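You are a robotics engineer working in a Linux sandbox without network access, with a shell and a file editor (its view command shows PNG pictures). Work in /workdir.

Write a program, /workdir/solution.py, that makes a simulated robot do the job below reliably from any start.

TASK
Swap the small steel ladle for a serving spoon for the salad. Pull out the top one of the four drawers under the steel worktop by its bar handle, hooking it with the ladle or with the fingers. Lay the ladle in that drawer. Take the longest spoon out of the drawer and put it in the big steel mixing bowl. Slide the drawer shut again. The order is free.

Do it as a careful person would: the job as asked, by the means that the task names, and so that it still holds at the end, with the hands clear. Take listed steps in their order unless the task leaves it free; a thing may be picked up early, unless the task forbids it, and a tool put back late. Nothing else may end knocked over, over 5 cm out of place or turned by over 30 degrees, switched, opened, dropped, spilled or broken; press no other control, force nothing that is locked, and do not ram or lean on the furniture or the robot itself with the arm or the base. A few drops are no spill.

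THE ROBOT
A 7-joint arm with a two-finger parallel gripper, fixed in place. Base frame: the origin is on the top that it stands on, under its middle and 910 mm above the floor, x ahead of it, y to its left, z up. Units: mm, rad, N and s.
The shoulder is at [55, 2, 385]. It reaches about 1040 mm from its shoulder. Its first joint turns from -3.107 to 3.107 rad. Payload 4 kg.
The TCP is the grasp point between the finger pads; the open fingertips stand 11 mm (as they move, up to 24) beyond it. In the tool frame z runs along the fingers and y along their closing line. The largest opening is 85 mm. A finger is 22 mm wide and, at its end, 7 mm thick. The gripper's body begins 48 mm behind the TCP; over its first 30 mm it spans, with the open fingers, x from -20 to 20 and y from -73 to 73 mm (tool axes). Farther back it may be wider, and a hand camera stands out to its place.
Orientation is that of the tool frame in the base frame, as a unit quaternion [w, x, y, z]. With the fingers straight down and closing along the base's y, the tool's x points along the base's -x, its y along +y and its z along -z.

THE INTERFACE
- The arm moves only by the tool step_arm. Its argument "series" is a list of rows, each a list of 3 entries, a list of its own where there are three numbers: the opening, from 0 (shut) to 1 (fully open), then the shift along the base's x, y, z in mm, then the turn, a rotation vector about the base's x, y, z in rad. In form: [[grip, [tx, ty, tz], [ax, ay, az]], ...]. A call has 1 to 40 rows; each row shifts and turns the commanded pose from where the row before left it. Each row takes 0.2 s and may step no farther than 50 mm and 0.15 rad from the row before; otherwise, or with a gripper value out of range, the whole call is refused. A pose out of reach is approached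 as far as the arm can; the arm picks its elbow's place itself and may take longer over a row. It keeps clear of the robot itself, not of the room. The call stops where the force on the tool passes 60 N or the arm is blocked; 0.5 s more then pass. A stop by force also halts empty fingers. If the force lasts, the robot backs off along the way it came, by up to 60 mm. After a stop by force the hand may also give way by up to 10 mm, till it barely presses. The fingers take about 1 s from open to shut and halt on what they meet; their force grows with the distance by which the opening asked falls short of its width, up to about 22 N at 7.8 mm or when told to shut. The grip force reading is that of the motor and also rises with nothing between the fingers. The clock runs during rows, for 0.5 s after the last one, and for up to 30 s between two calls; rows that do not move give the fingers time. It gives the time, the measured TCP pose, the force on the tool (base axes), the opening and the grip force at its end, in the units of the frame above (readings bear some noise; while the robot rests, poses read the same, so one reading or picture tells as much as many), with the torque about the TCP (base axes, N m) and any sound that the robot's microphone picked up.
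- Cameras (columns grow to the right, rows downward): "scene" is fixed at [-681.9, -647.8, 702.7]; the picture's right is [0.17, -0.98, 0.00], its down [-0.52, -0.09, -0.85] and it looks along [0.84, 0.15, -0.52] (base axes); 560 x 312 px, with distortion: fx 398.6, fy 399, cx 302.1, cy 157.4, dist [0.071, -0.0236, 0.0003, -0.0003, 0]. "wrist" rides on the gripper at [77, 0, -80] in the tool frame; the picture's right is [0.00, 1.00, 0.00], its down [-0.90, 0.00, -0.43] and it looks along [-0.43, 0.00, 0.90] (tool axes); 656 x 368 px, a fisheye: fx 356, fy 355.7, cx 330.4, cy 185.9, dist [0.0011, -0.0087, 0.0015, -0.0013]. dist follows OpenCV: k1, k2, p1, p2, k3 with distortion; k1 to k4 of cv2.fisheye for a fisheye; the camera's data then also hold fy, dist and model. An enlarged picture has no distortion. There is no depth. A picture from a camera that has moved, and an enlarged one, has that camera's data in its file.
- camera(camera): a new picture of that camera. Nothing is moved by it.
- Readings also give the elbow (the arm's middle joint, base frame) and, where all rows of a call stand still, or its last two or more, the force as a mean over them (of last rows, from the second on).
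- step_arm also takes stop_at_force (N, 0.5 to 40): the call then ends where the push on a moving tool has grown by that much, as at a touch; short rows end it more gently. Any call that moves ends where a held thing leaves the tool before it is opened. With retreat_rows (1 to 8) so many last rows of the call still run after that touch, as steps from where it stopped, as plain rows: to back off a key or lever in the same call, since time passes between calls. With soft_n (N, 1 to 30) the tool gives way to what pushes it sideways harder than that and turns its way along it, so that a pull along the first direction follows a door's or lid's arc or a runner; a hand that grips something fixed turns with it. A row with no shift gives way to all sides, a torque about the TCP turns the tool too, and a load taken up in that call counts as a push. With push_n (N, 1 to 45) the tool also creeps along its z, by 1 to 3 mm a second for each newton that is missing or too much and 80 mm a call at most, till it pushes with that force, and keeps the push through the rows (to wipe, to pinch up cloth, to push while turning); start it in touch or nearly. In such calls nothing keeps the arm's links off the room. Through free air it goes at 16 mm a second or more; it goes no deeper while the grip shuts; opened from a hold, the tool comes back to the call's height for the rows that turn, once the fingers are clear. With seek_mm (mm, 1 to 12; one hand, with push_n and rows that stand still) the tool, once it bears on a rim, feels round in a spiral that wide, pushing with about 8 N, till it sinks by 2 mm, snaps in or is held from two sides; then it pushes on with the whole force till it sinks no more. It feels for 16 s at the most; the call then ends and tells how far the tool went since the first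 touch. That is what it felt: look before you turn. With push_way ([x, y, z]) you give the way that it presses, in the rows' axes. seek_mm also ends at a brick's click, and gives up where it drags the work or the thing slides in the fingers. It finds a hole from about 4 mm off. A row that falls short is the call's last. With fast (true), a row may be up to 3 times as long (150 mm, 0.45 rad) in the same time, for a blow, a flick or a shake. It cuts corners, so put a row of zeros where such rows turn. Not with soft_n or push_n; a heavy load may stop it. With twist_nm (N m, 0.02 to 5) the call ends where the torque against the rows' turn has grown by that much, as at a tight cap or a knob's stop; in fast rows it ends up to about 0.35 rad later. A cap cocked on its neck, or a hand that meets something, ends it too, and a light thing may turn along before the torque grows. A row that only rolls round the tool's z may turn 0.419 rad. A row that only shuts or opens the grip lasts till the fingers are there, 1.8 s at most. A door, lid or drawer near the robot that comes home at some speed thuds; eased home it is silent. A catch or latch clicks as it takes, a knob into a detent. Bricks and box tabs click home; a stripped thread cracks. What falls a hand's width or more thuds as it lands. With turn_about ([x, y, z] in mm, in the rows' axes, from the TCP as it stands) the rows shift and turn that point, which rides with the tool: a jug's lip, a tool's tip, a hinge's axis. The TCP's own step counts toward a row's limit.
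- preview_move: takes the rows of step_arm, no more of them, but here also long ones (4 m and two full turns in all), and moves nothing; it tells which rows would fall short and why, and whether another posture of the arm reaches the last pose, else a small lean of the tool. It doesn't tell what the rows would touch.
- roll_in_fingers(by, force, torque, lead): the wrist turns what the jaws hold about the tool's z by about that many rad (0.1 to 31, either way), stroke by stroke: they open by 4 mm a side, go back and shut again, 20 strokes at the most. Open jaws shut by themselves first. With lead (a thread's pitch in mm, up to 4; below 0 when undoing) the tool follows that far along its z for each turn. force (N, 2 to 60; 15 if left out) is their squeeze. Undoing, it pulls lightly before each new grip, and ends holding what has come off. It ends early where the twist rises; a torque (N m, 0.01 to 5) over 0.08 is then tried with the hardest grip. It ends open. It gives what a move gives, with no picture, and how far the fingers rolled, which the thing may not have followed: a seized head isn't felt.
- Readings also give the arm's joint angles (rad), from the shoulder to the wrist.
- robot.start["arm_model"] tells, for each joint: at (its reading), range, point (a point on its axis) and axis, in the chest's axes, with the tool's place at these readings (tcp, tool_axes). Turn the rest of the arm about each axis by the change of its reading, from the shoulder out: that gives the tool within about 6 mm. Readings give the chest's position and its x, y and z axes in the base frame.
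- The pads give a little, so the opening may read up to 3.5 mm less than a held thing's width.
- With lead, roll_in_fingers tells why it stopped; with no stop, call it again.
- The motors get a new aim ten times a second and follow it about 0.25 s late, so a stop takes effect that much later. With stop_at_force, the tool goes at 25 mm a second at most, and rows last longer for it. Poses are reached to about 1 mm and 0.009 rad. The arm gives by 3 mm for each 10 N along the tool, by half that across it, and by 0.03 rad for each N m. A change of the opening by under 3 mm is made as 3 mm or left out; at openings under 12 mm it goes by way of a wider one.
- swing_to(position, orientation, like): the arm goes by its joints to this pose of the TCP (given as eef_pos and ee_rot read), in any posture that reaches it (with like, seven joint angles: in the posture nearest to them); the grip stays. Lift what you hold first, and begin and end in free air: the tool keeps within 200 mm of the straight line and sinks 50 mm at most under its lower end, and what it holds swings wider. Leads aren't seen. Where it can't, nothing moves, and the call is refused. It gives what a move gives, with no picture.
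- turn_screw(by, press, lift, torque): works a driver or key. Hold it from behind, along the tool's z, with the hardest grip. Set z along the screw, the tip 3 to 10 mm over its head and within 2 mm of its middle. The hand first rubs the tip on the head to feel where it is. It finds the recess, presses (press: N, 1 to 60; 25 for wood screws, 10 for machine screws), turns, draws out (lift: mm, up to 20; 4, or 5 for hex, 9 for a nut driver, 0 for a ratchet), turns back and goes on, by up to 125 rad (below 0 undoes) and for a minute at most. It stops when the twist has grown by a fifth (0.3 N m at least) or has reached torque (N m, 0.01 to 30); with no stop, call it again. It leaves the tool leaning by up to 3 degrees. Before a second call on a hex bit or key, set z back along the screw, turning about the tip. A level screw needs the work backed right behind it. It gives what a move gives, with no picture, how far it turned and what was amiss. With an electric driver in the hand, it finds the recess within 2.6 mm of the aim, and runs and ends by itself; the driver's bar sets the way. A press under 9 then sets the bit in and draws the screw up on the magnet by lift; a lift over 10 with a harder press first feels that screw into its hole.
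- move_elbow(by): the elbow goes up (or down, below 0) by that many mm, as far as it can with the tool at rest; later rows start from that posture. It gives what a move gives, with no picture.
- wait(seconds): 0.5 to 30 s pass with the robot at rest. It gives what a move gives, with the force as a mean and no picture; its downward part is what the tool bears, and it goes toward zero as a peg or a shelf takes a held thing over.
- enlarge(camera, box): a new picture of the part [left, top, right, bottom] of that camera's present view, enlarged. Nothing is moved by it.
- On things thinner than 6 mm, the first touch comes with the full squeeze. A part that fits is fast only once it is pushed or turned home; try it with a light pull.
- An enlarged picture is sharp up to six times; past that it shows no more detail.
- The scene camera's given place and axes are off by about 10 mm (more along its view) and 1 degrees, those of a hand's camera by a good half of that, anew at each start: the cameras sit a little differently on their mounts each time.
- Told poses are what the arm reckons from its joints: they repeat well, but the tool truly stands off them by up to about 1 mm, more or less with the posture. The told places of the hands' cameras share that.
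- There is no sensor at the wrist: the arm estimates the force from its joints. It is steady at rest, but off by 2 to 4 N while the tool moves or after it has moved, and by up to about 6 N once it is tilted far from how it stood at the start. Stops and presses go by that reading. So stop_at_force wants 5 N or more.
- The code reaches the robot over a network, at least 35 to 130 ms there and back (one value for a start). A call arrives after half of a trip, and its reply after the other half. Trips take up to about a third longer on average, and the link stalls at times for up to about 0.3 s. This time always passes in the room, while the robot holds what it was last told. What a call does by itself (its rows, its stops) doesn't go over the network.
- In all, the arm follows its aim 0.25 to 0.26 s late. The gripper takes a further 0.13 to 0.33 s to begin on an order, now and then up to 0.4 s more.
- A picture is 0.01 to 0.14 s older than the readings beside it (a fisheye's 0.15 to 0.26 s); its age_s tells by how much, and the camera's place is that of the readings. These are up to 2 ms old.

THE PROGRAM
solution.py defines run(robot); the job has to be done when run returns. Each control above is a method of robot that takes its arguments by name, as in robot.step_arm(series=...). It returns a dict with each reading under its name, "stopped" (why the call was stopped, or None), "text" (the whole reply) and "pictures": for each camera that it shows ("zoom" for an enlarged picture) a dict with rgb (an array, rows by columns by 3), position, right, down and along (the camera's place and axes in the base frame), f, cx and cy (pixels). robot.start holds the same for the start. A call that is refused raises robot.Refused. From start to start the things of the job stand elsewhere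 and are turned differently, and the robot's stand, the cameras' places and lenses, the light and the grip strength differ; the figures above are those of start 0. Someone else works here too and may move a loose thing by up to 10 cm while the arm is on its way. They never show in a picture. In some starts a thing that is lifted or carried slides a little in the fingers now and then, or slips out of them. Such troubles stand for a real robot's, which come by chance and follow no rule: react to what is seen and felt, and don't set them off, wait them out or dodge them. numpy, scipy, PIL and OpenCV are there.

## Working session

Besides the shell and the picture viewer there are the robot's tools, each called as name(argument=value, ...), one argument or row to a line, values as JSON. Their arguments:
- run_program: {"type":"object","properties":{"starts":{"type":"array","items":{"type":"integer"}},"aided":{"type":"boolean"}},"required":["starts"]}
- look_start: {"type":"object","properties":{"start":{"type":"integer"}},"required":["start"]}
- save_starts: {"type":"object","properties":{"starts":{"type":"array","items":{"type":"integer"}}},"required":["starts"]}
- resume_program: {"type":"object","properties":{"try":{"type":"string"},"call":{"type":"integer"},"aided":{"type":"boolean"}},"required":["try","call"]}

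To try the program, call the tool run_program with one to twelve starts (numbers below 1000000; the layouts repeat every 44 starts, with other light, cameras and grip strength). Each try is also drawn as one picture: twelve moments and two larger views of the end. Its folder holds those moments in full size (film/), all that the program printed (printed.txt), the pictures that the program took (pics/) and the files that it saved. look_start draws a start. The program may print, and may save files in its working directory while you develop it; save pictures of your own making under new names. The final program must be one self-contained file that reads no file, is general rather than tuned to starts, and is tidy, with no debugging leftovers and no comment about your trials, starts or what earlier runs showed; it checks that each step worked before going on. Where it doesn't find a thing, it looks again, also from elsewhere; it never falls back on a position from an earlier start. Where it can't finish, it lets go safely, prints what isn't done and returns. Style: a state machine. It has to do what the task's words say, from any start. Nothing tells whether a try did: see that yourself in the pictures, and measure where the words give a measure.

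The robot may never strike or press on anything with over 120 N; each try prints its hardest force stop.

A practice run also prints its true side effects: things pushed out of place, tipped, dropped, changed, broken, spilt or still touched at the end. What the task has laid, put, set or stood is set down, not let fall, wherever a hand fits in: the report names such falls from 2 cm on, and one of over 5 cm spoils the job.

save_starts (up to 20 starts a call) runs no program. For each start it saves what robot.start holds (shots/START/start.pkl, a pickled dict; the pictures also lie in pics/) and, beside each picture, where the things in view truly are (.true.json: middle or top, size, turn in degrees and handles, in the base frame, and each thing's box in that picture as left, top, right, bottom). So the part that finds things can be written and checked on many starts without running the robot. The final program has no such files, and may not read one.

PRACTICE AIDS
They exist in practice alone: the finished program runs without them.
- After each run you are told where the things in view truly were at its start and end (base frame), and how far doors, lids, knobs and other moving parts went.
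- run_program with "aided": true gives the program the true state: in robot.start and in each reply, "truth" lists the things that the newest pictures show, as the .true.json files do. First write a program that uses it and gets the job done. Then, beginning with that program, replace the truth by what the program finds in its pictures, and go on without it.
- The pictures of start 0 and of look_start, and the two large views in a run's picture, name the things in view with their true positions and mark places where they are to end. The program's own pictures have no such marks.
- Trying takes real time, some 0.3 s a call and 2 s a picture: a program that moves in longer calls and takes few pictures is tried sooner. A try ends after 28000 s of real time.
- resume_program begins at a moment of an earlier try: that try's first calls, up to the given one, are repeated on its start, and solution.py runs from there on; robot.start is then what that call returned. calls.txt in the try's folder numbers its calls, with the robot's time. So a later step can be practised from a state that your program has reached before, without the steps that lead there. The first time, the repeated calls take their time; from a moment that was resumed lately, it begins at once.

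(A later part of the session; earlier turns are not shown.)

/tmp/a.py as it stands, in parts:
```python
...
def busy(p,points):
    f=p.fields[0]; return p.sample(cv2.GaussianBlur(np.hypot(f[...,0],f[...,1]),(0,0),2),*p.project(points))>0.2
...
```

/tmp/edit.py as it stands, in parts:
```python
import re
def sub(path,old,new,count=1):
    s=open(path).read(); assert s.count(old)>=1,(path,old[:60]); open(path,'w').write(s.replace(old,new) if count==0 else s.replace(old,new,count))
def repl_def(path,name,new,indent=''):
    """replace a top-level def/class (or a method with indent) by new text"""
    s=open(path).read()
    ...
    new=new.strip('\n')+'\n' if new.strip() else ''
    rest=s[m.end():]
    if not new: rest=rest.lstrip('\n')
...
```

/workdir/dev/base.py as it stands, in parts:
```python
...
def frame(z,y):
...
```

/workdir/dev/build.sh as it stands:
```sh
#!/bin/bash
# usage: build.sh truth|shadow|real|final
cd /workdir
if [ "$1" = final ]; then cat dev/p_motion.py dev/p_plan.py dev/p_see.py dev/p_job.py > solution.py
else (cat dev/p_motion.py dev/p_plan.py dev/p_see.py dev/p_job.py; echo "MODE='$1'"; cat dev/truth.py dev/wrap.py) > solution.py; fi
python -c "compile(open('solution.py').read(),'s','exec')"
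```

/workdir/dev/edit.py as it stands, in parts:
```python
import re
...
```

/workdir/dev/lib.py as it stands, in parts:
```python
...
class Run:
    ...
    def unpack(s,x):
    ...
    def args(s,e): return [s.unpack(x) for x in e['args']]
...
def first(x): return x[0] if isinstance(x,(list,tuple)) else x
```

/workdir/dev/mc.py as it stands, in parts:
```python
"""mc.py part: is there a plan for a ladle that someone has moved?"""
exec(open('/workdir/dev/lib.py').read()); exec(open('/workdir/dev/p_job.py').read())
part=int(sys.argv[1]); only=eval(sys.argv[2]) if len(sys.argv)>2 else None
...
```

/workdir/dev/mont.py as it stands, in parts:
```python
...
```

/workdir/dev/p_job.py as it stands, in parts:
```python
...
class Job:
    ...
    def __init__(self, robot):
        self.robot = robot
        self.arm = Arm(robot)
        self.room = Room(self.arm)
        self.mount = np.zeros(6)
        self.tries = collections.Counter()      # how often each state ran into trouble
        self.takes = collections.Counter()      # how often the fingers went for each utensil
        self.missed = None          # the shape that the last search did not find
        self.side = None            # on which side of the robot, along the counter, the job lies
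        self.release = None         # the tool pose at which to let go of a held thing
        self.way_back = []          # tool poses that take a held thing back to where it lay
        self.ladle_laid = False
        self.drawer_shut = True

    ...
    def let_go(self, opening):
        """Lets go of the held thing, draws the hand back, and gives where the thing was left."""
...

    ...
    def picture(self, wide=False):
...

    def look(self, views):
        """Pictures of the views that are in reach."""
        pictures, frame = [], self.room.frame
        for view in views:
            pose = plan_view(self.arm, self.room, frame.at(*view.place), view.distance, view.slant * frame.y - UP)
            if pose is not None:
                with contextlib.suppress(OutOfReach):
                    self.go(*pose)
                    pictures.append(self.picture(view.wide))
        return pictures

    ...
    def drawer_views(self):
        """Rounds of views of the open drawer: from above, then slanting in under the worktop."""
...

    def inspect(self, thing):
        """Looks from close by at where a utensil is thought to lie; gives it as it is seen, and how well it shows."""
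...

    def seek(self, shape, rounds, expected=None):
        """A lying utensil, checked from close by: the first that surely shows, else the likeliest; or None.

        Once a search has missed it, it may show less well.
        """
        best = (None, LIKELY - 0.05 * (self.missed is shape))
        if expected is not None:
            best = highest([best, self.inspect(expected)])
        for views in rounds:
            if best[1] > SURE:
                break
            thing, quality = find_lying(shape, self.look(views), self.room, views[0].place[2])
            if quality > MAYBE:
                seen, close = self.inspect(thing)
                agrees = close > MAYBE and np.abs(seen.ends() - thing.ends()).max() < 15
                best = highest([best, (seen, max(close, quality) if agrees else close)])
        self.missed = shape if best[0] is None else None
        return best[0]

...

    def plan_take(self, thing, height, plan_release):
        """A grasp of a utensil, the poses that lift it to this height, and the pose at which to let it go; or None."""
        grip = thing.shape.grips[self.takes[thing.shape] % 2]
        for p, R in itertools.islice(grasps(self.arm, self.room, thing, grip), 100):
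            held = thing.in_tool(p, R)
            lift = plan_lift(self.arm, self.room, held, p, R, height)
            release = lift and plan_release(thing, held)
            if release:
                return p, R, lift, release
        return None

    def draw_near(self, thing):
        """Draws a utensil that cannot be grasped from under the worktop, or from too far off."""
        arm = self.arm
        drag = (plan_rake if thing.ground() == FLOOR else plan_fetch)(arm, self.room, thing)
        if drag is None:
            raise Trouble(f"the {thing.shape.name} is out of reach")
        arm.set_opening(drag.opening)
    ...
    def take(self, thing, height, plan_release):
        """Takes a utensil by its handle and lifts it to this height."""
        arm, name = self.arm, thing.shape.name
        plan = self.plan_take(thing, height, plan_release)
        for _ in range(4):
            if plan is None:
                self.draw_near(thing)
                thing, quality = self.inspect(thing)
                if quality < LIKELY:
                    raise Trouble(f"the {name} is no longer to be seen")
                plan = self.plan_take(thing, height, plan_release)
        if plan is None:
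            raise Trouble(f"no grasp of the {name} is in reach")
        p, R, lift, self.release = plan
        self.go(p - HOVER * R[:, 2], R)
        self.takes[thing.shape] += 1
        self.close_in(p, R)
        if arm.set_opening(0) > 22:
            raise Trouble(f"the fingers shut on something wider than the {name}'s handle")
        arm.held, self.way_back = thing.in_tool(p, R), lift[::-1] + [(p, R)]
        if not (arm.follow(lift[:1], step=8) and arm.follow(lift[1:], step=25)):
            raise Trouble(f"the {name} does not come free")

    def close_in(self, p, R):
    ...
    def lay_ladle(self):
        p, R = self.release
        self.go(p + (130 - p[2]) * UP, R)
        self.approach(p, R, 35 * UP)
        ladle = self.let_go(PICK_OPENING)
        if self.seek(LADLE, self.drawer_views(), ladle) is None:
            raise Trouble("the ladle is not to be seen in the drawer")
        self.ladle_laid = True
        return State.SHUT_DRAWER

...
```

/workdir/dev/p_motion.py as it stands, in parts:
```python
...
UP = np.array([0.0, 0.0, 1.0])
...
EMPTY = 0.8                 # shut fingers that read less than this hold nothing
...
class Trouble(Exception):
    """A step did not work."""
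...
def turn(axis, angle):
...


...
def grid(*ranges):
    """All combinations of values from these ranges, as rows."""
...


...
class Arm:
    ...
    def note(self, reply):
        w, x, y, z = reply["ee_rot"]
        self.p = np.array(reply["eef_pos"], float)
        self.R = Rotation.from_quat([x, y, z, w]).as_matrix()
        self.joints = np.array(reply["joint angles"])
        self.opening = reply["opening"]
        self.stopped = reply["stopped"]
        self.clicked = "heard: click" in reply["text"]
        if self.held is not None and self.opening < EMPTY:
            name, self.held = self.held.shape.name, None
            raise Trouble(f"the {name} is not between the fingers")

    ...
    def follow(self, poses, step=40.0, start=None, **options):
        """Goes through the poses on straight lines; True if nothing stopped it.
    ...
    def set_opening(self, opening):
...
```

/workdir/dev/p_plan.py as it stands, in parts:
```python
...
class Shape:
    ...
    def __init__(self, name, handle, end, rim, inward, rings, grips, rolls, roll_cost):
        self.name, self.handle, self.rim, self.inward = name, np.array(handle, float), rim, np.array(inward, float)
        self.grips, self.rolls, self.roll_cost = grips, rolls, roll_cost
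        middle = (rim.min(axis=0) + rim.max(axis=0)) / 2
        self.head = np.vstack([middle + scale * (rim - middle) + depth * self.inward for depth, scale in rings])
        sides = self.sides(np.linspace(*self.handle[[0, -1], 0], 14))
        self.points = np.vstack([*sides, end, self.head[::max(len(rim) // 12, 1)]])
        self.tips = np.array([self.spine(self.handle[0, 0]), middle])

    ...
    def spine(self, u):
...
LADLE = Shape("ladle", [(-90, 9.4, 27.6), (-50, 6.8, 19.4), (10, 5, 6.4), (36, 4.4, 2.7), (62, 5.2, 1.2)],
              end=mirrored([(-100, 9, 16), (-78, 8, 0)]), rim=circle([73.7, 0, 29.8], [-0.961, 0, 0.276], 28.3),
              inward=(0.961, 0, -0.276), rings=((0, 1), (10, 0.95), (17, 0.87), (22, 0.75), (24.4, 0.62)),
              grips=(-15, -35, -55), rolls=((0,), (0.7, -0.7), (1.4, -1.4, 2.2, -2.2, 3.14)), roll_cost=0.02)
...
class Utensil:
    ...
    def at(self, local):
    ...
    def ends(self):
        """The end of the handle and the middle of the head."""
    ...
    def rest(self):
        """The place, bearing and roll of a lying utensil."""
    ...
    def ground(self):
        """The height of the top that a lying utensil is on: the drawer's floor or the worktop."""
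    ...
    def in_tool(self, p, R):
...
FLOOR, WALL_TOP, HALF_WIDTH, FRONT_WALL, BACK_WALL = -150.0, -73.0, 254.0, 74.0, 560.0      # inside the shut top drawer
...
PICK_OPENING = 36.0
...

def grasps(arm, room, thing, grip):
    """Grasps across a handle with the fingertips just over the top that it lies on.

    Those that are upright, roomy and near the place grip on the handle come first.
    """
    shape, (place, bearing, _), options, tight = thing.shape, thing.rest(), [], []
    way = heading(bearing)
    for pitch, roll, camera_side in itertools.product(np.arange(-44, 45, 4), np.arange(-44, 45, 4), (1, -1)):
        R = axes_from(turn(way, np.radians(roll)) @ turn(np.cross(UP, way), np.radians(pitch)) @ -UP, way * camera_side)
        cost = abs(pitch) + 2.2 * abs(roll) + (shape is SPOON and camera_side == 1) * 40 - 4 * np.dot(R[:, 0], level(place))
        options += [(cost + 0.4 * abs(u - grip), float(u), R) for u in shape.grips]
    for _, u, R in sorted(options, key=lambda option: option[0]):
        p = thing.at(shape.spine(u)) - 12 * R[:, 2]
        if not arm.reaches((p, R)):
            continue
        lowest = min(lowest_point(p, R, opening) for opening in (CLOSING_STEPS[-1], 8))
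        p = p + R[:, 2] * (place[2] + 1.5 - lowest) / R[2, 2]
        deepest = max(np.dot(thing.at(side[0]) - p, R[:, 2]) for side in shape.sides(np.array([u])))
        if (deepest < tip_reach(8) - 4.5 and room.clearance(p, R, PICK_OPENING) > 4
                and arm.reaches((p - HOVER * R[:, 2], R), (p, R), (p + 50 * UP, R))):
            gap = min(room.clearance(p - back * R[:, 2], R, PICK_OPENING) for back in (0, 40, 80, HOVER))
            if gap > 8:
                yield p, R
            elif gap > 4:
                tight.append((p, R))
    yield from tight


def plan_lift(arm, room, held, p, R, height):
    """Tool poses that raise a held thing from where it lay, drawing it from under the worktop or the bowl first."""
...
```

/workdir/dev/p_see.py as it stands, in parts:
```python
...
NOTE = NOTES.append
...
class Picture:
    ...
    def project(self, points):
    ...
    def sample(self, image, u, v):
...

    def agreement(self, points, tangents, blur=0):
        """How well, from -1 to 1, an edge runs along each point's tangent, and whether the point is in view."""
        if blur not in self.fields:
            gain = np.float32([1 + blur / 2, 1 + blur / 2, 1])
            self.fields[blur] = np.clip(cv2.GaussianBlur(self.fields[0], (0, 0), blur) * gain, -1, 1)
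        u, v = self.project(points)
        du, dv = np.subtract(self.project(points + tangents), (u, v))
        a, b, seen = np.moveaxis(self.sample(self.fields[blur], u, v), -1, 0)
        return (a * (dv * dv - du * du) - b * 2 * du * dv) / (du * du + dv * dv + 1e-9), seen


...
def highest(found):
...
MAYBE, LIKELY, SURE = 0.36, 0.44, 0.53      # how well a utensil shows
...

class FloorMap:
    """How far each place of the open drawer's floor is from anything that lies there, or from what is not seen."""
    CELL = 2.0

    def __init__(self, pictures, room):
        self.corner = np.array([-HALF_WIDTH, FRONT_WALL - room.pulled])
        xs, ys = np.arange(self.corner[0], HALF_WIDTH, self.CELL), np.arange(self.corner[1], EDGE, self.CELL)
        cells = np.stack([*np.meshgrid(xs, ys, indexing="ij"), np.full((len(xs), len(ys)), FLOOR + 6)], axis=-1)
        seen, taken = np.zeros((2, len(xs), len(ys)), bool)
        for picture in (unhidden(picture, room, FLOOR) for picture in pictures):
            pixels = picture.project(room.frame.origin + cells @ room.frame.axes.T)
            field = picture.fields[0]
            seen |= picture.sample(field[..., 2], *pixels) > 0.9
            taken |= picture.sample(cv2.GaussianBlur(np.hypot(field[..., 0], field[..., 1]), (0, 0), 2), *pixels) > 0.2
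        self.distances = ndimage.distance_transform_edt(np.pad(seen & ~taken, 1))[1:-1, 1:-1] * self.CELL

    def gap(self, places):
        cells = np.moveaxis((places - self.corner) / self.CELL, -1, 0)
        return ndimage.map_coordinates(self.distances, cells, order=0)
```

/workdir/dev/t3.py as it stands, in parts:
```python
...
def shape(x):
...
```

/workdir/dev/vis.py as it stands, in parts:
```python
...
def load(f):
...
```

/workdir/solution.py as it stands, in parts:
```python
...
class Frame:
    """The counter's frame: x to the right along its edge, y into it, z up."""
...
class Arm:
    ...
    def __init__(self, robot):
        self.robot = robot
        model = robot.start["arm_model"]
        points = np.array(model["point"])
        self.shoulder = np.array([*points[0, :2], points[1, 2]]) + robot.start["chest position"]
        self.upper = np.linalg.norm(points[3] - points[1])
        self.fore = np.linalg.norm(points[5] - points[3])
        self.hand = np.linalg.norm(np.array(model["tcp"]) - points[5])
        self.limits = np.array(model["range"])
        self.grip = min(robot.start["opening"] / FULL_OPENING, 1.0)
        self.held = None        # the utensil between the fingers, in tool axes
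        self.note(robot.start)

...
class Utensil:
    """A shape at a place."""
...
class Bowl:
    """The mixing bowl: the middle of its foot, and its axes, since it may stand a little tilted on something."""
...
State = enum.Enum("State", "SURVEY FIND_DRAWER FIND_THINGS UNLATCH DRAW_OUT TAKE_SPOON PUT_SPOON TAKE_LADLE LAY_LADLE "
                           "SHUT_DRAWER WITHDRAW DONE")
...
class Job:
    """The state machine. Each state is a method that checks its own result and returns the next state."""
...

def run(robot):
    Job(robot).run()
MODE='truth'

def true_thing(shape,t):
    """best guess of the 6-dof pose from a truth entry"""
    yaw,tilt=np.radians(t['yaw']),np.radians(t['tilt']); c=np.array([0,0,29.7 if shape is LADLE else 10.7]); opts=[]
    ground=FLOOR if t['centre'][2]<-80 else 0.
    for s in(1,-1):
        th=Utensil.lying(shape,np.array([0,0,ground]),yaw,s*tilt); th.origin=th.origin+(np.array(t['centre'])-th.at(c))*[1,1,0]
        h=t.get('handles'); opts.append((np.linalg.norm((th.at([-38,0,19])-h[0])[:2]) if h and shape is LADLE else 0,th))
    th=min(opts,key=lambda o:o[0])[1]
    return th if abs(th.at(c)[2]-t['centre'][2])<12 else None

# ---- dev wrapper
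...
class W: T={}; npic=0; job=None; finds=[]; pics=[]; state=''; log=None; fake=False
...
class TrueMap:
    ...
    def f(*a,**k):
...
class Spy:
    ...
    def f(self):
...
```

```bash
cd /workdir; for n in motion plan see job; do cp dev/p_$n.py dev/p_${n}_v5.py; done; python - <<'E'
exec(open('/workdir/dev/edit.py').read())
sub(S,'''    def agreement(self''','''    def busy(self, points):
        """Whether something shows at each of these points of a plain surface."""
        strength = cv2.GaussianBlur(np.hypot(*np.moveaxis(self.fields[0], -1, 0)[:2]), (0, 0), 2)
        return self.sample(strength, *self.project(points)) > 0.2

    def agreement(self''')
sub(S,'''            pixels = picture.project(room.frame.origin + cells @ room.frame.axes.T)
            field = picture.fields[0]
            seen |= picture.sample(field[..., 2], *pixels) > 0.9
            taken |= picture.sample(cv2.GaussianBlur(np.hypot(field[..., 0], field[..., 1]), (0, 0), 2), *pixels) > 0.2
''','''            seen |= picture.sample(picture.fields[0][..., 2], *picture.project(points)) > 0.9
            taken |= picture.busy(points)
''')
sub(S,'''        seen, taken = np.zeros((2, len(xs), len(ys)), bool)
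''','''        points = room.frame.origin + cells @ room.frame.axes.T
        seen, taken = np.zeros((2, len(xs), len(ys)), bool)
''')
sub(S,'''class FloorMap:''','''def crowding(pictures, thing, u):
    """How much of the drawer's floor is taken where the fingers would come down to grasp a thing's handle at u."""
    if thing.ground() != FLOOR:
        return 0.0
    finger = grid((-13, 14, 2), (PICK_OPENING / 2, PICK_OPENING / 2 + 10, 2), (FLOOR + 6, FLOOR + 7))
    fingers = np.array([finger, finger * [1, -1, 1]]) @ turn(UP, thing.rest()[1]).T
    return max((picture.busy(thing.at(thing.shape.spine(u)) * [1, 1, 0] + fingers).mean() for picture in pictures), default=0.0)


class FloorMap:''')
sub(P,'''def grasps(arm, room, thing, grip):
    """Grasps across a handle with the fingertips just over the top that it lies on.

    Those that are upright, roomy and near the place grip on the handle come first.
    """''','''def grasps(arm, room, thing, grips):
    """Grasps across a handle with the fingertips just over the top that it lies on.

    grips are pairs of a place on the handle and its cost. Cheap, upright and roomy grasps come first.
    """''')
sub(P,'''[(cost + 0.4 * abs(u - grip), float(u), R) for u in shape.grips]''','''[(cost + more, u, R) for u, more in grips]''')
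sub(P,'''        self.grips, self.rolls, self.roll_cost = grips, rolls, roll_cost''','''        self.grips, self.rolls, self.roll_cost = np.array(grips, float), rolls, roll_cost''')
sub(J,'''        grip = thing.shape.grips[self.takes[thing.shape] % 2]
        for p, R in itertools.islice(grasps(self.arm, self.room, thing, grip), 100):''','''        favourite = thing.shape.grips[self.fumbles[thing.shape] % 2]
        grips = [(u, 0.4 * abs(u - favourite) + 300 * crowding(self.pictures, thing, u)) for u in thing.shape.grips]
        for p, R in itertools.islice(grasps(self.arm, self.room, thing, grips), 100):''')
sub(J,'''        self.takes = collections.Counter()      # how often the fingers went for each utensil
''','''        self.fumbles = collections.Counter()    # how often in a row the fingers got no hold of each utensil
        self.pictures = []          # the newest round of pictures
''')
sub(J,'''        self.takes[thing.shape] += 1
''','''        self.fumbles[thing.shape] += 1
''')
sub(J,'''        if not (arm.follow(lift[:1], step=8) and arm.follow(lift[1:], step=25)):
            raise Trouble(f"the {name} does not come free")
''','''        for poses, step in ((lift[:1], 8), (lift[1:], 25)):
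            if not arm.follow(poses, step):
                raise Trouble(f"the {name} does not come free")
            self.fumbles[thing.shape] = 0
''')
sub(J,'''        pictures, frame = [], self.room.frame
        for view in views:''','''        self.pictures, frame = [], self.room.frame
        for view in views:''')
sub(J,'''                    pictures.append(self.picture(view.wide))
        return pictures''','''                    self.pictures.append(self.picture(view.wide))
        return self.pictures''')
E
grep -n "grasps(" dev/*.py | grep -v "_v[0-9]\|old"; cat dev/fake.py | head -70
```

```text
dev/mc.py:26:            bad+=1; g=sum(1 for _ in itertools.islice(grasps(arm,room,th,-15),100)); out=level(th.origin-arm.shoulder)
dev/p_job.py:232:        for p, R in itertools.islice(grasps(self.arm, self.room, thing, grips), 100):
dev/p_plan.py:244:def grasps(arm, room, thing, grips):
import sys,json,pickle,time,os
MODE='truth'
for f in('p_motion','p_plan','p_see','p_job','truth','wrap'): exec(compile(open(f'/workdir/dev/{f}.py').read(),f,'exec'))
W.fake=True
class Dummy(Picture):
    def __init__(s,data,mount,opening): s.data=dict(index=0); s.eye=W.job.arm.p+W.job.arm.R@CAMERA_PLACE
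    def set_mount(s,m): pass
Picture=Dummy; find_mount=lambda p:np.zeros(6); find_turn=lambda a,b,c,m:m
Job.snap=lambda s,wide: None
class Fake:
    class Refused(Exception): pass
    def __init__(s,i):
        s.start=pickle.load(open(f'/workdir/shots/{i}/start.pkl','rb')); s.r=dict(s.start); s.rows=0; s.low=99; s.dragged=None; s.notes=[]
    def step_arm(s,series,stop_at_force=None):
        a=W.job.arm; p,R=a.p.copy(),a.R.copy(); s.rows+=len(series)
        for g,t,w in series:
            assert np.linalg.norm(t)<=50 and np.linalg.norm(w)<=.15
            p=p+t; R=Rotation.from_rotvec(w).as_matrix()@R
            if a.posture(p,R,0) is None and W.state not in s.notes: s.notes.append(W.state); s.notes.append(np.round(a.joints,2).tolist())
        q=a.posture(p,R,0); x,y,z,w=Rotation.from_matrix(R).as_quat()
        o=g*85 if g>0 else (11 if W.state in('unlatch','take_spoon','put_spoon','take_ladle','lay_ladle') else 0)
        s.r.update({'eef_pos':p,'ee_rot':[w,x,y,z],'opening':o,'stopped':None,'text':'heard: click','joint angles':a.joints if q is None else q}); return s.r
    def swing_to(s,position,orientation,like):
        a=W.job.arm; P=np.array([a.tool_pose(q)[0] for q in np.linspace(a.joints,like,10)]); s.rows+=int(5+14*np.abs(a.joints-like).max())
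        if P[:,2].min()<P[[0,-1],2].min()-45 or segment_distance(P,P[0],P[-1]+1e-3).max()>190: s.notes.append('refused '+W.state)
        s.r.update({'eef_pos':position,'ee_rot':orientation,'joint angles':np.array(like),'stopped':None}); return s.r
_pd=plan_rake
def plan_rake(arm,room,thing):
    e=_pd(arm,room,thing); F=room.frame
    if e:
        k=np.linalg.norm(thing.ends()-e[0],axis=1).argmax(); piv=thing.ends()[k]*[1,1,0]; a=(e[0]-piv)[:2]; b=a+e[3][:2]*.73; ang=np.arctan2(b[1],b[0])-np.arctan2(a[1],a[0])
        arm.robot.dragged=Utensil(thing.shape,piv+turn(UP,ang)@(thing.origin-piv),turn(UP,ang)@thing.axes); arm.robot.notes.append(('drag',F.local(e[0]).round().tolist(),(e[1][:,2]@F.axes).round(1).tolist(),(e[1][:,0]@F.axes).round(1).tolist()))
    return e
def trial(i,X,Y,yaw):
    r=Fake(i); W.T={}; W.finds=[]
    for c in('scene','wrist'):
        for t in json.load(open(f'/workdir/shots/{i}/pics/000_{c}.true.json'))['things']: W.T[t['name']]=t
    F=_truth_frame(); W.job=J=Job(r)
    def lying(shape,pictures,room,z,expected=None):
        if expected:
            if r.dragged is not None: expected=r.dragged; r.dragged=None
            return expected
        if shape is SPOON: return Utensil.lying(SPOON,F.at(X,Y-room.pulled,FLOOR),np.arctan2(F.x[1],F.x[0])+np.radians(yaw)) if z<0 else None
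        return _lying(shape,z)
    TRUE['find_lying']=lambda *a:_q(lying(*a)); t=time.time(); print(i,end=' ')
    import io; b=io.StringIO()
    with contextlib.redirect_stdout(b): J.run()
    print(list(dict.fromkeys(b.getvalue().strip().split('\n'))),r.notes,r.rows,round(time.time()-t),flush=True)
known={0:(-100,97,172),1:(-34,497,-170),2:(45,162,-167),3:(-63,262,172),5:(-14,463,18),6:(102,221,90),7:(46,355,90),8:(133,220,90),10:(125,129,-20),11:(206,218,-78),12:(160,220,90),13:(122,220,90),14:(-17,417,-162),15:(128,212,90),16:(46,297,89),17:(47,292,89),19:(11,221,90),20:(179,385,-92),21:(84,410,-21),22:(135,221,89),24:(-24,394,9),26:(86,220,90),27:(46,279,89),28:(98,221,90),29:(218,378,-97),30:(216,292,100),31:(15,220,89),32:(85,220,89),33:(94,206,-165),34:(91,221,89),35:(207,340,-107),36:(89,221,90),37:(46,343,90),43:(46,382,89)}
if __name__=='__main__':
    for i in eval(sys.argv[1]): trial(i,*known.get(i,(46,293,90)))
```

```bash
cd /workdir; export OMP_NUM_THREADS=1; python dev/trk.py 030_start333 ladle all | tail -8; python dev/trk.py 030_start335 ladle all | tail -10; timeout 500 python dev/seeit2.py 030_start333:29 030_start333:31 030_start333:34 030_start335:25 030_start335:27 030_start335:32
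```

```text
26 call 167 ([267, 129, 26], 164, 35) 0.5 [[1.0, -6.0], [2.0, -2.0]]
27 call 174 ([267, 129, 26], 164, 35) 0.53 [[3.0, -2.0], [4.0, -1.0]]
28 call 178 ([267, 129, 26], 164, 35) 0.53 [[2.0, -5.0], [3.0, -1.0]]
29 call 198 ([87, -292, -130], 167, 89) 0.43 [[3.0, -2.0], [2.0, -2.0]]
30 call 206 ([87, -292, -130], 167, 89) 0.49 [[-2.0, -9.0], [-0.0, -3.0]]
31 call 209 ([87, -292, -130], 167, 89) 0.42 [[3.0, -3.0], [3.0, -2.0]]
32 call 212 ([87, -292, -130], 167, 89) 0.33 [[-245.0, 49.0], [-104.0, 173.0]]
33 call 218 ([87, -292, -130], 167, 89) 0.31 [[-330.0, 283.0], [-192.0, 82.0]]
22 call 138 ([232, 96, 27], 148, 40) 0.58 [[1.0, 1.0], [0.0, -1.0]]
24 call 157 ([233, 81, 20], 161, 94) 0.56 [[1.0, -0.0], [1.0, -0.0]]
25 call 173 ([84, -262, -129], -168, 94) 0.4 [[3.0, 1.0], [3.0, -2.0]]
26 call 181 ([84, -262, -129], -168, 94) 0.52 [[1.0, -1.0], [2.0, -4.0]]
27 call 184 ([84, -262, -129], -168, 94) 0.39 [[3.0, 1.0], [3.0, -2.0]]
28 call 188 ([84, -262, -129], -168, 94) 0.37 [[1.0, 5.0], [3.0, -4.0]]
29 call 192 ([84, -262, -129], -168, 94) 0.41 [[3.0, 0.0], [3.0, -2.0]]
30 call 198 ([84, -262, -129], -168, 94) 0.37 [[-325.0, 229.0], [-127.0, 108.0]]
31 call 202 ([84, -262, -129], -168, 94) 0.41 [[-199.0, 24.0], [-29.0, 223.0]]
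32 call 205 ([84, -262, -129], -168, 94) 0.57 [[2.0, -0.0], [2.0, -2.0]]
030_start333:29 0.43 1.38 [ 0.03 -0.07  1.  ] (np.float64(1.55), [[3.0, -2.0, 2.0], [2.0, -2.0, -1.0]])
030_start333:31 0.42 1.37 [ 0.03 -0.06  1.  ] (np.float64(1.55), [[3.0, -3.0, 2.0], [3.0, -2.0, -1.0]])Traceback (most recent call last):
  File "/workdir/dev/seeit2.py", line 5, in <module>
    r,i=a.split(':'); R=Run('start'+r if '_' not in r else r); e=R.finds[int(i)]; R.mount=e['mount']; A=R.args(e); g,q=find_lying(*A); tr=first(R.unpack(e['true'])) if 'true' in e else None
                                                                                                                       ~~~~~~~~~~^^^^
TypeError: find_lying() missing 2 required positional arguments: 'room' and 'height'
```

View /workdir/dev/m.png

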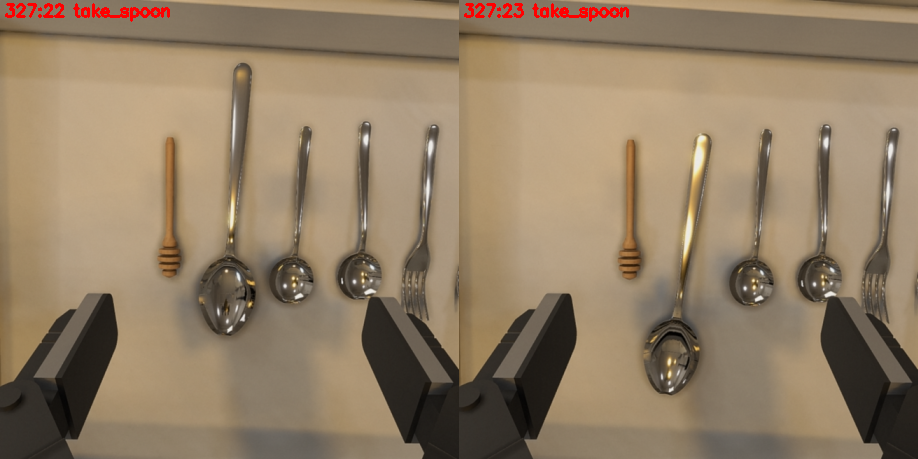

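```bash
cd /workdir; export OMP_NUM_THREADS=1; timeout 500 python dev/seeit2.py 030_start333:29 030_start333:30 030_start333:32 030_start335:25 030_start335:28 030_start335:31
```

```text
030_start333:29 0.43 1.38 [ 0.03 -0.07  1.  ] (np.float64(1.55), [[3.0, -2.0, 2.0], [2.0, -2.0, -1.0]])
030_start333:30 0.49 1.84 [-0.38  0.28  0.88] (np.float64(1.55), [[-2.0, -9.0, -1.0], [-0.0, -3.0, -2.0]])
030_start333:32 0.33 0.01 [ 0.17 -0.26  0.95] (np.float64(1.55), [[-245.0, 49.0, 18.0], [-104.0, 173.0, -0.0]])
030_start335:25 0.4 -1.43 [-0.16 -0.16  0.97] (np.float64(-1.64), [[3.0, 1.0, 2.0], [3.0, -2.0, 1.0]])
030_start335:28 0.37 -1.59 [-0.21 -0.09  0.97] (np.float64(-1.64), [[1.0, 5.0, 1.0], [3.0, -4.0, 1.0]])
030_start335:31 0.41 -0.02 [-0.32 -0.11  0.94] (np.float64(-1.64), [[-199.0, 24.0, 19.0], [-29.0, 223.0, 1.0]])
```

View /workdir/dev/m.png

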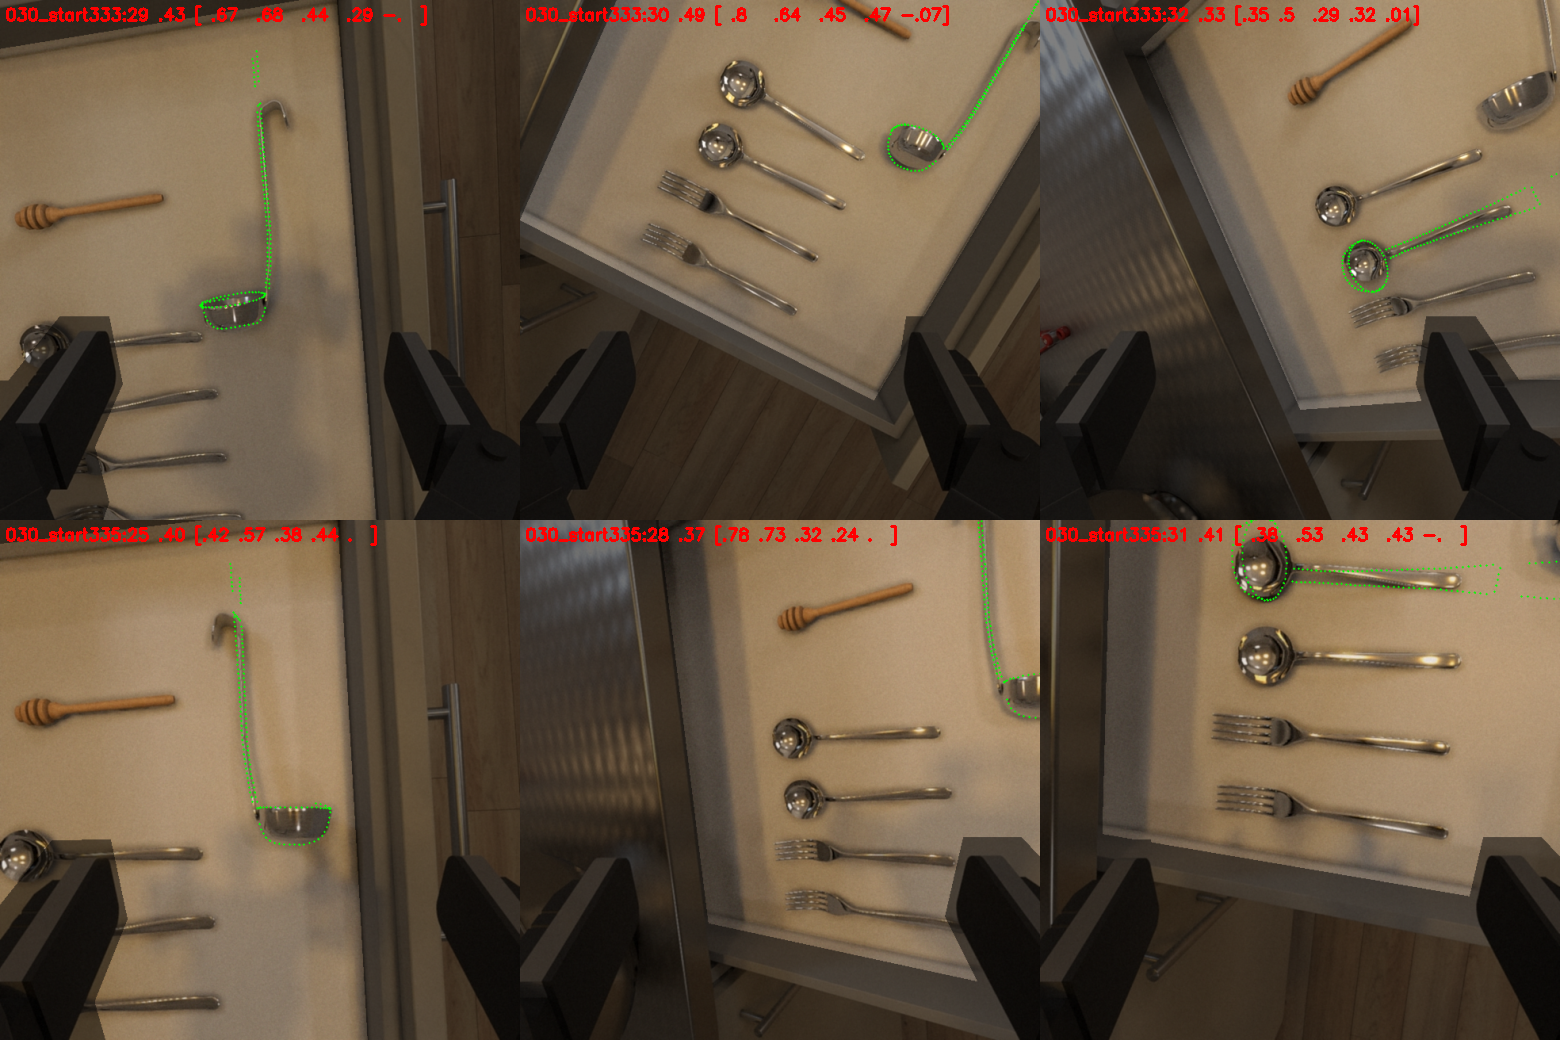

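```bash
cd /workdir; python - <<'E'
exec(open('/workdir/dev/edit.py').read())
sub(J,'''    def seek(self, shape, rounds, expected=None):''','''    def confirm(self, thing, quality):
        """Inspects a utensil that is believed in this much; the belief stands if it is seen to lie just so."""
        seen, close = self.inspect(thing)
        agrees = close > MAYBE and np.abs(seen.ends() - thing.ends()).max() < 18
        return seen, max(close, quality) if agrees else close

    def seek(self, shape, rounds, expected=None):''')
sub(J,'''                seen, close = self.inspect(thing)
                agrees = close > MAYBE and np.abs(seen.ends() - thing.ends()).max() < 15
                best = highest([best, (seen, max(close, quality) if agrees else close)])
''','''                best = highest([best, self.confirm(thing, quality)])
''')
sub(J,'''        ladle = self.let_go(PICK_OPENING)
        if self.seek(LADLE, self.drawer_views(), ladle) is None:
''','''        _, quality = self.confirm(self.let_go(PICK_OPENING), SURE)
        if quality < LIKELY and self.seek(LADLE, self.drawer_views()) is None:
''')
E
sed -i 's/grasps(arm,room,th,-15)/grasps(arm,room,th,[(u,0) for u in th.shape.grips])/' dev/mc.py
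sed -i 's/^Picture=Dummy;/crowding=lambda *a:0.\nPicture=Dummy;/' dev/fake.py
OMP_NUM_THREADS=1 timeout 500 python dev/fake.py "[0,5,10,13,29,33]"
```

```text
0 ['Done.'] [] 1059 10
5 ['Done.'] [('drag', [-135.0, 18.0, -124.0], [0.0, 0.6, -0.8], [0.4, -0.7, -0.6]), ('drag', [-87.0, 10.0, -123.0], [-0.0, 0.6, -0.8], [0.5, -0.7, -0.5])] 1142 26
10 ['Done.'] [] 1115 8
13 ['Done.'] [] 1017 8
29 ['Done.'] ['take_ladle', [-0.07, 1.2, 0.0, 1.18, -1.95, 0.26, -0.32]] 1180 8
33 ['Done.'] [] 1002 7
```

```bash
cd /workdir; cat > dev/mkresume.py <<'E'
"""mkresume.py run call STATE : append a harness that resumes with the job's knowledge at that call"""
exec(open('/workdir/dev/lib.py').read())
R=Run(sys.argv[1]); call=int(sys.argv[2]); best=None
for e in R.finds:
    rooms=[a for a in e['args'] if a[0]=='room']; pics=[x[1] for a in e['args'] if a[0]=='list' for x in a[1] if x[0]=='pic']+[a[1] for a in e['args'] if a[0]=='pic']
    if rooms and pics and R.pics[pics[-1]]['call']<=call: best=e,R.unpack(rooms[0])
e,r=best; L=lambda a:np.round(a,6).tolist()
th=lambda t,n:'None' if t is None else f'Utensil({n},{L(t.origin)},np.array({L(t.axes)}))'
m=pickle.load(open('/workdir/shots/0/start.pkl','rb'))['arm_model']
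print(f'''
def run(robot):
    robot.start.setdefault('arm_model',{m})
    if 'wrist' not in (robot.start.get('pictures') or {{}}): robot.start['pictures']={{'wrist':{{'rgb':np.zeros((368,656,3))}}}}
    j=W.job=Job(Spy(robot)); r=j.room
    j.mount=np.array({L(e['mount'])}); r.frame=Frame({L(r.frame.origin)},{L(r.frame.y)}); r.pulled={float(r.pulled)}
    r.bowl=Bowl({L(r.bowl.foot)},{L(Rotation.from_matrix(r.bowl.axes).as_rotvec()[:2])}); r.ladle={th(r.ladle,'LADLE')}; r.spoon_in_bowl={th(r.spoon_in_bowl,'SPOON')}
    j.side=np.sign(np.dot(r.frame.origin,r.frame.x)); j.drawer_shut=False
    j.survey=lambda: State.{sys.argv[3]}
    try: j.run()
    except Exception as e:
        import traceback; print('CRASH',repr(e),[f'{{f.name}}:{{f.lineno}}' for f in traceback.extract_tb(e.__traceback__)][-5:])
    _pickle.dump(dict(finds=W.finds,pics=W.pics),open('finds.pkl','wb'))
''')
E
dev/build.sh shadow; python dev/mkresume.py 030_start334 122 TAKE_SPOON >> solution.py; python -c "compile(open('solution.py').read(),'s','exec')"
```

```text
(no output)
```

resume_program(
  try="030_start334",
  call=122,
  aided=true,
)

```text
start 334: the program ran to its end; ended at 572 s after 152 calls; force stops 0; side effects: honey dipper was pushed out of place; picture: runs/032_start334/film.png
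truly, at the start (base frame, mm): top drawer middle [650.0, 127.0, -131.0], slid to 0.0 (shut 0.0, open 475.0); sauce ladle middle [756.0, 15.0, 30.0], turned -55.0 degrees; steel mixing bowl middle [325.0, 65.0, 63.0], turned -141.0 degrees
truly, at the end (base frame, mm): top drawer middle [650.0, 127.0, -131.0], slid to 0.0 (shut 0.0, open 475.0); serving spoon middle [303.0, 117.0, 80.0], turned -74.0 degrees; steel mixing bowl middle [325.0, 65.0, 63.0], turned -141.0 degrees; toaster oven door middle [301.0, 337.0, 143.0], turned to -0.0 degrees (shut 0.0, open 88.0); toaster oven temperature dial middle [522.0, 323.0, 192.0], turned to 0.0 degrees (shut 0.0, open 270.0)
truly, parts that move: top drawer slides from 0 (shut) to 475 (open) mm: 0 at the start, 0 to 456.3 on the way, 0 at the end; toaster oven temperature dial turns from 0 (shut) to 270 (open) degrees: 0 at the start, 0 to 0 on the way, 0 at the end; toaster oven door turns from 0 (shut) to 88 (open) degrees: -0 at the start, -0 to -0 on the way, -0 at the end; toaster oven timer dial turns from 0 (shut) to 270 (open) degrees: 0 at the start, 0 to 0 on the way, 0 at the end; second drawer slides from 0 (shut) to 475 (open) mm: 0 at the start, 0 to 0 on the way, 0 at the end; third drawer slides from 0 (shut) to 475 (open) mm: 0 at the start, 0 to 0 on the way, 0 at the end; induction hob heat dial turns from 210 (shut) to 0 (open) degrees: 210 at the start, 210 to 210 on the way, 210 at the end
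? take_spoon find_lying 5 10 [4.   0.59 0.  ]
TAKE_SPOON: the spoon is not between the fingers
? take_spoon find_lying 11 13 [12.    0.52  0.25]
TAKE_SPOON: the spoon is not between the fingers
? take_spoon find_lying 17 12 [4.   0.55 0.  ]
? put_spoon find_in_bowl 21 138 0.67
? withdraw find_in_bowl 28 140 0.69
Done.
```

```bash
cd /workdir; ls runs | tail -3; python dev/trk.py 032_start334 spoon all; python dev/sp.py 032_start334 _spoon | grep -v "swing_to\|enlarge" | cut -c1-190
```

```text
031_start339
031_start340
032_start334
4 call 16 ([118, -255, -139], 51, 179) 0.61 [[-1.0, -5.0], [-8.0, 1.0]]
5 call 19 ([118, -255, -139], 51, 179) 0.59 [[-3.0, -7.0], [-8.0, -3.0]]
10 call 45 ([124, -262, -139], 53, 179) 0.61 [[-0.0, -6.0], [-8.0, -0.0]]
11 call 48 ([124, -262, -139], 53, 179) 0.52 [[-8.0, -8.0], [-10.0, -6.0]]
16 call 75 ([66, -223, -139], 51, 179) 0.59 [[-2.0, -4.0], [-7.0, -1.0]]
17 call 78 ([66, -223, -139], 51, 179) 0.55 [[-9.0, -5.0], [-8.0, -6.0]]
21 {n=1,d=[0,0,0],g=0.42} -> t293.4 [731,-344.6,-0.4] F[0.5,0.4,-1.4] o36.4
22 {n=5,d=[25,-6,-65],g=0.42} -> t294.9 [755.4,-350.4,-64.5] F[0.7,0.7,-1.1] o36.4
23 {saf=8,n=14,d=[21,-5,-55],g=0.42} -> t298.3 [777.4,-356.4,-119] F[-0.1,-1.8,0.8] o36.4
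24 {n=1,d=[0,0,0],g=0.32} -> t299.7 [777,-356.3,-119.6] F[-0.6,-0.7,-0.6] o27.7
25 {saf=8,n=3,d=[-0,0,-1],g=0.32} -> t300.9 [777,-356.4,-119.6] F[-0.5,-1.9,1.4] o27.7
26 {n=1,d=[0,0,0],g=0.0} -> t302.3 [776.4,-356.3,-121.1] F[-0.1,-0.5,-1.6] o0.0
27 {n=7,d=[0,0,35],g=0.0} -> t304.2 [777.1,-355.3,-86.1] F[-0.4,1,-0.3] o0.0
28 {n=6,d=[-32,8,84],g=0.0} -> t306.0 [745.6,-347.5,-1.6] F[0.1,0.1,0.2] o0.0
29 {n=4,d=[0,0,60],g=0.0} -> t307.4 [745.8,-347.7,57.9] F[0.4,0.4,-0.8] o0.0
30 {n=1,d=[0,0,0],g=1.0} -> t309.4 [745.9,-347.8,58.2] F[0.5,0.3,-0.9] o85.3
50 {n=1,d=[0,0,0],g=0.42} -> t355.1 [708.7,-380.2,0.1] F[1.1,0.8,0.8] o36.0
51 {n=5,d=[24,-6,-65],g=0.42} -> t356.7 [732.7,-386.8,-66.2] F[-0.8,0.9,-1.1] o36.0
52 {saf=8,n=14,d=[21,-5,-54],g=0.42} -> t360.1 [754.5,-391.7,-119.2] F[-0.7,-0.2,0.8] o36.0
53 {n=1,d=[0,0,0],g=0.32} -> t361.2 [754,-391.5,-119.6] F[-1,-0.5,-0.3] o26.6
54 {saf=8,n=3,d=[0,-0,-1],g=0.32} -> t362.4 [754.9,-393.1,-119.8] F[-0.8,-0.7,0.6] o26.6
55 {n=1,d=[0,0,0],g=0.0} -> t363.8 [754.6,-392.3,-120.4] F[-1.1,0.2,-1] o0.0
56 {n=7,d=[-0,0,34],g=0.0} -> t365.8 [754.4,-391.7,-85.6] F[0,-0.6,-1.1] o0.0
57 {n=6,d=[-32,8,84],g=0.0} -> t367.5 [722.7,-383.6,-1.6] F[0.5,0.3,-0.5] o0.0
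58 {n=4,d=[0,0,60],g=0.0} -> t368.9 [722.7,-383.4,58.2] F[-0.1,0.9,0.1] o0.0
59 {n=1,d=[0,0,0],g=1.0} -> t370.9 [722.6,-383.3,57.9] F[-0.1,0.8,0.1] o85.3
80 {n=1,d=[0,0,0],g=0.42} -> t415.4 [701.5,-327,5] F[-0.3,-0.3,0.8] o36.4
81 {n=5,d=[8,-6,-69],g=0.42} -> t416.9 [709.3,-332.6,-63.8] F[-1.3,-0.4,-0.4] o36.4
82 {saf=8,n=15,d=[6,-6,-60],g=0.42} -> t420.5 [715.7,-338.4,-123.6] F[-0.6,0.4,-0.5] o36.4
83 {n=1,d=[0,0,0],g=0.0} -> t422.1 [715.6,-338.4,-123.6] F[-0.8,0.4,-0.5] o10.8
84 {n=7,d=[0,0,35],g=0.0} -> t424.1 [715.6,-337.6,-88.9] F[-0.5,0.8,-0.7] o10.8
85 {n=14,d=[0,-1,259],g=0.0} -> t427.4 [715.8,-339.2,170.1] F[-0.6,-0.3,-0.2] o10.8
91 camera pic 15
92 {n=4,d=[-0,-0,-40],g=0.0} -> t445.1 [313.7,108.5,200.5] F[-0.2,-0.4,1.6] o10.4
93 {saf=8,n=24,d=[-0,-0,-110],g=0.0} -> t450.5 [312.4,108.8,93.2] F[-1.4,1.4,7.1] o2.9
95 camera pic 16
96 {n=1,d=[0,0,0],g=0.35} -> t453.4 [312,108.7,93.3] F[-0.2,-0.9,2.3] o29.9
97 {n=7,d=[74,-37,72],g=0.35} -> t455.4 [387.8,71.6,163.4] F[0.2,-0.8,1.1] o29.9
98 {n=1,d=[0,0,0],g=1.0} -> t457.1 [387.7,71.6,163.1] F[0.2,-0.7,1.1] o85.3
```

```bash
cd /workdir; python - <<'E'
exec(open('/workdir/dev/edit.py').read())
sub(P,'''def grasps(arm, room, thing, grips):
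    """Grasps across a handle with the fingertips just over the top that it lies on.
''','''def grasps(arm, room, thing, grips, spare):
    """Grasps across a handle with the fingertips spare mm over the top that it lies on.
''')
sub(P,'(place[2] + 1.5 - lowest)','(place[2] + spare - lowest)')
repl_def(J,'plan_take','''
    def plan_take(self, thing, height, plan_release):
        """A grasp of a utensil, the poses that lift it to this height, and the pose at which to let it go; or None.

        After a fumble the fingers go for another part of the handle, and lower.
        """
        fumbles = self.fumbles[thing.shape]
        favourite = thing.shape.grips[fumbles % 2]
        grips = [(u, 0.4 * abs(u - favourite) + 300 * crowding(self.pictures, thing, u)) for u in thing.shape.grips]
        for p, R in itertools.islice(grasps(self.arm, self.room, thing, grips, 1.5 - 0.7 * min(fumbles, 3)), 100):
            held = thing.in_tool(p, R)
            lift = plan_lift(self.arm, self.room, held, p, R, height)
            release = lift and plan_release(thing, held)
            if release:
                return p, R, lift, release
        return None
''','    ')
sub(J,'''        if arm.set_opening(0) > 22:
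            raise Trouble(f"the fingers shut on something wider than the {name}'s handle")
''','''        if not EMPTY < arm.set_opening(0) < 22:
            raise Trouble(f"the fingers did not shut on the {name}'s handle")
''')
sub(M,'''raise Trouble(f"the {name} is not between the fingers")''','''raise Trouble(f"the {name} has left the fingers")''')
E
sed -i 's/\[(u,0) for u in th.shape.grips\])/[(u,0) for u in th.shape.grips],1.5)/' dev/mc.py
cat > dev/head.txt <<'E'
"""Swaps the small ladle on the worktop for the longest spoon in the top drawer.

A state machine (Job) finds the counter, the drawer, the bowl and the utensils by matching their outlines to
pictures of the hand camera. It opens the drawer by its bar, leans the spoon in the mixing bowl, lays the ladle on a
free part of the drawer's floor and shuts the drawer. Every state checks its result; after trouble the hand gets
clear, looks again and tries anew. Units are mm, rad and N; a tool pose is a place p and axes R in the base frame.
"""
E
cat > dev/build.sh <<'E'
#!/bin/bash
# usage: build.sh truth|shadow|real|final
cd /workdir
if [ "$1" = final ]; then cat dev/head.txt dev/p_motion.py dev/p_plan.py dev/p_see.py dev/p_job.py | grep -v '^ *NOTE' > solution.py
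else (cat dev/p_motion.py dev/p_plan.py dev/p_see.py dev/p_job.py; echo "MODE='$1'"; cat dev/truth.py dev/wrap.py) > solution.py; fi
python -c "compile(open('solution.py').read(),'s','exec')"
E
dev/build.sh final; wc solution.py; awk 'length>120{print FILENAME": "FNR": "length}' solution.py | wc -l; awk 'length>125{print FNR": "length}' solution.py; python -m pyflakes solution.py 2>&1 | head; python - <<'E'
import ast,re,collections
s=open('/workdir/solution.py').read(); t=ast.parse(s)
names=collections.Counter(re.findall(r'[A-Za-z_]\w*',s))
defs=[n.name for n in ast.walk(t) if isinstance(n,(ast.FunctionDef,ast.ClassDef))]+[x.id for n in t.body if isinstance(n,ast.Assign) for x in ast.walk(n.targets[0]) if isinstance(x,ast.Name)]+[a.asname or a.name for n in t.body if isinstance(n,(ast.Import,ast.ImportFrom)) for a in n.names]
print([d for d in defs if names[d]<2])
for f in ast.walk(t):
    if isinstance(f,ast.FunctionDef):
        st={x.id for x in ast.walk(f) if isinstance(x,ast.Name) and isinstance(x.ctx,ast.Store)}|{a.arg for a in f.args.args}; ld={x.id for x in ast.walk(f) if isinstance(x,ast.Name) and isinstance(x.ctx,ast.Load)}
        if st-ld-{'_','self'}: print(f.name,st-ld-{'_','self'})
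E
OMP_NUM_THREADS=1 timeout 500 python dev/fake.py "[0,5,13]"
```

```text
 1666 10586 84982 solution.py
20
604: 126
1151: 128
python3.13: No module named pyflakes
['survey', 'find_drawer', 'find_things', 'unlatch', 'draw_out', 'take_spoon', 'put_spoon', 'take_ladle', 'lay_ladle', 'shut_drawer', 'withdraw']
find_mount {'quality'}
0 ['Done.'] [] 1059 11
5 ['Done.'] [('drag', [-135.0, 18.0, -124.0], [0.0, 0.6, -0.8], [0.4, -0.7, -0.6]), ('drag', [-87.0, 10.0, -123.0], [-0.0, 0.6, -0.8], [0.5, -0.7, -0.5])] 1142 26
13 ['Done.'] [] 1017 7
```

```bash
cd /workdir; awk 'length>120{print FNR": "$0}' solution.py
```

```text
64:     """The tool pose from which the hand camera at eye looks that way over the fingers, its picture's top towards top."""
333:               rim=mirrored([(55.4, 5.4, 14.5), (59, 12.3, 14.4), (63.8, 18.3, 14.2), (70.7, 23.8, 14.3), (80.5, 28.2, 14.5),
334:                             (92.4, 29.3, 14.8), (104, 27.7, 15.2), (116, 23.3, 15.9), (127, 16.6, 16.1), (135.2, 8, 16.4)]),
533:         cost = abs(pitch) + 2.2 * abs(roll) + (shape is SPOON and camera_side == 1) * 40 - 4 * np.dot(R[:, 0], level(place))
585:     for lean, roll, bearing in itertools.product((0.67, 0.78), (0, 0.17, -0.17, 0.35, -0.35), np.arange(0, 6.28, 0.175)):
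593:         cost = (12 * lean + 4 * abs(roll) + 0.5 * abs(joints[4]) + 2 * max(abs(joints[6]) - 2, 0) + max(0.8 - joints[3], 0)
604:     """The tool pose that lays a thing, held as it lay, on a roomy part of the drawer's floor with little turning; or None."""
668:         options += [(cost + back + abs(aside), spot - behind * np.hypot(1, back) * way, R) for cost, spot, behind in spots]
858:         found = picture.agreement(np.float32(origins + outline.points @ axes.T), np.float32(outline.tangents @ axes.T), blur)
908:     """The outer and inner half of the handle, the head's far contour and its rim, and where a longer thing would go on."""
916:     rim = shape.rim if np.dot(shape.inward, toward) < 0.05 else arc(shape.rim, (shape.rim - shape.tips[1]) @ toward > -1)
963:             total = total + match([picture], finger_model, picture.p - shifts @ picture.told_axes.T, picture.R, slack)[:, 0]
973:     """The mount with the turn that makes pictures from one spot agree: one downwards, one spun round, one to the side."""
1081:         beyond = np.maximum(self.low - middles - spread.min(axis=0), middles + spread.max(axis=0) - self.high).max(axis=1)
1141:     thing, quality = highest(fit(guesses[i]) for i in peaks(scores, np.array([g.ends().ravel() for g in guesses]), 15, 4))
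1151:     return max((picture.busy(thing.at(thing.shape.spine(u)) * [1, 1, 0] + fingers).mean() for picture in pictures), default=0.0)
1235:         """Rises as far as need be, goes across and comes down. The way across is planned anew from the raised posture."""
1390:         """How far the drawer is out. What the arm reckons is finer than a picture, so it stands if the picture agrees."""
1462:         """Brings the fingers down round a handle; a hand that leans narrows them on the way to keep them off the top."""
1476:         """Looks down from high up where the scene camera points, to learn the hand camera's mount and the top's edge."""
```

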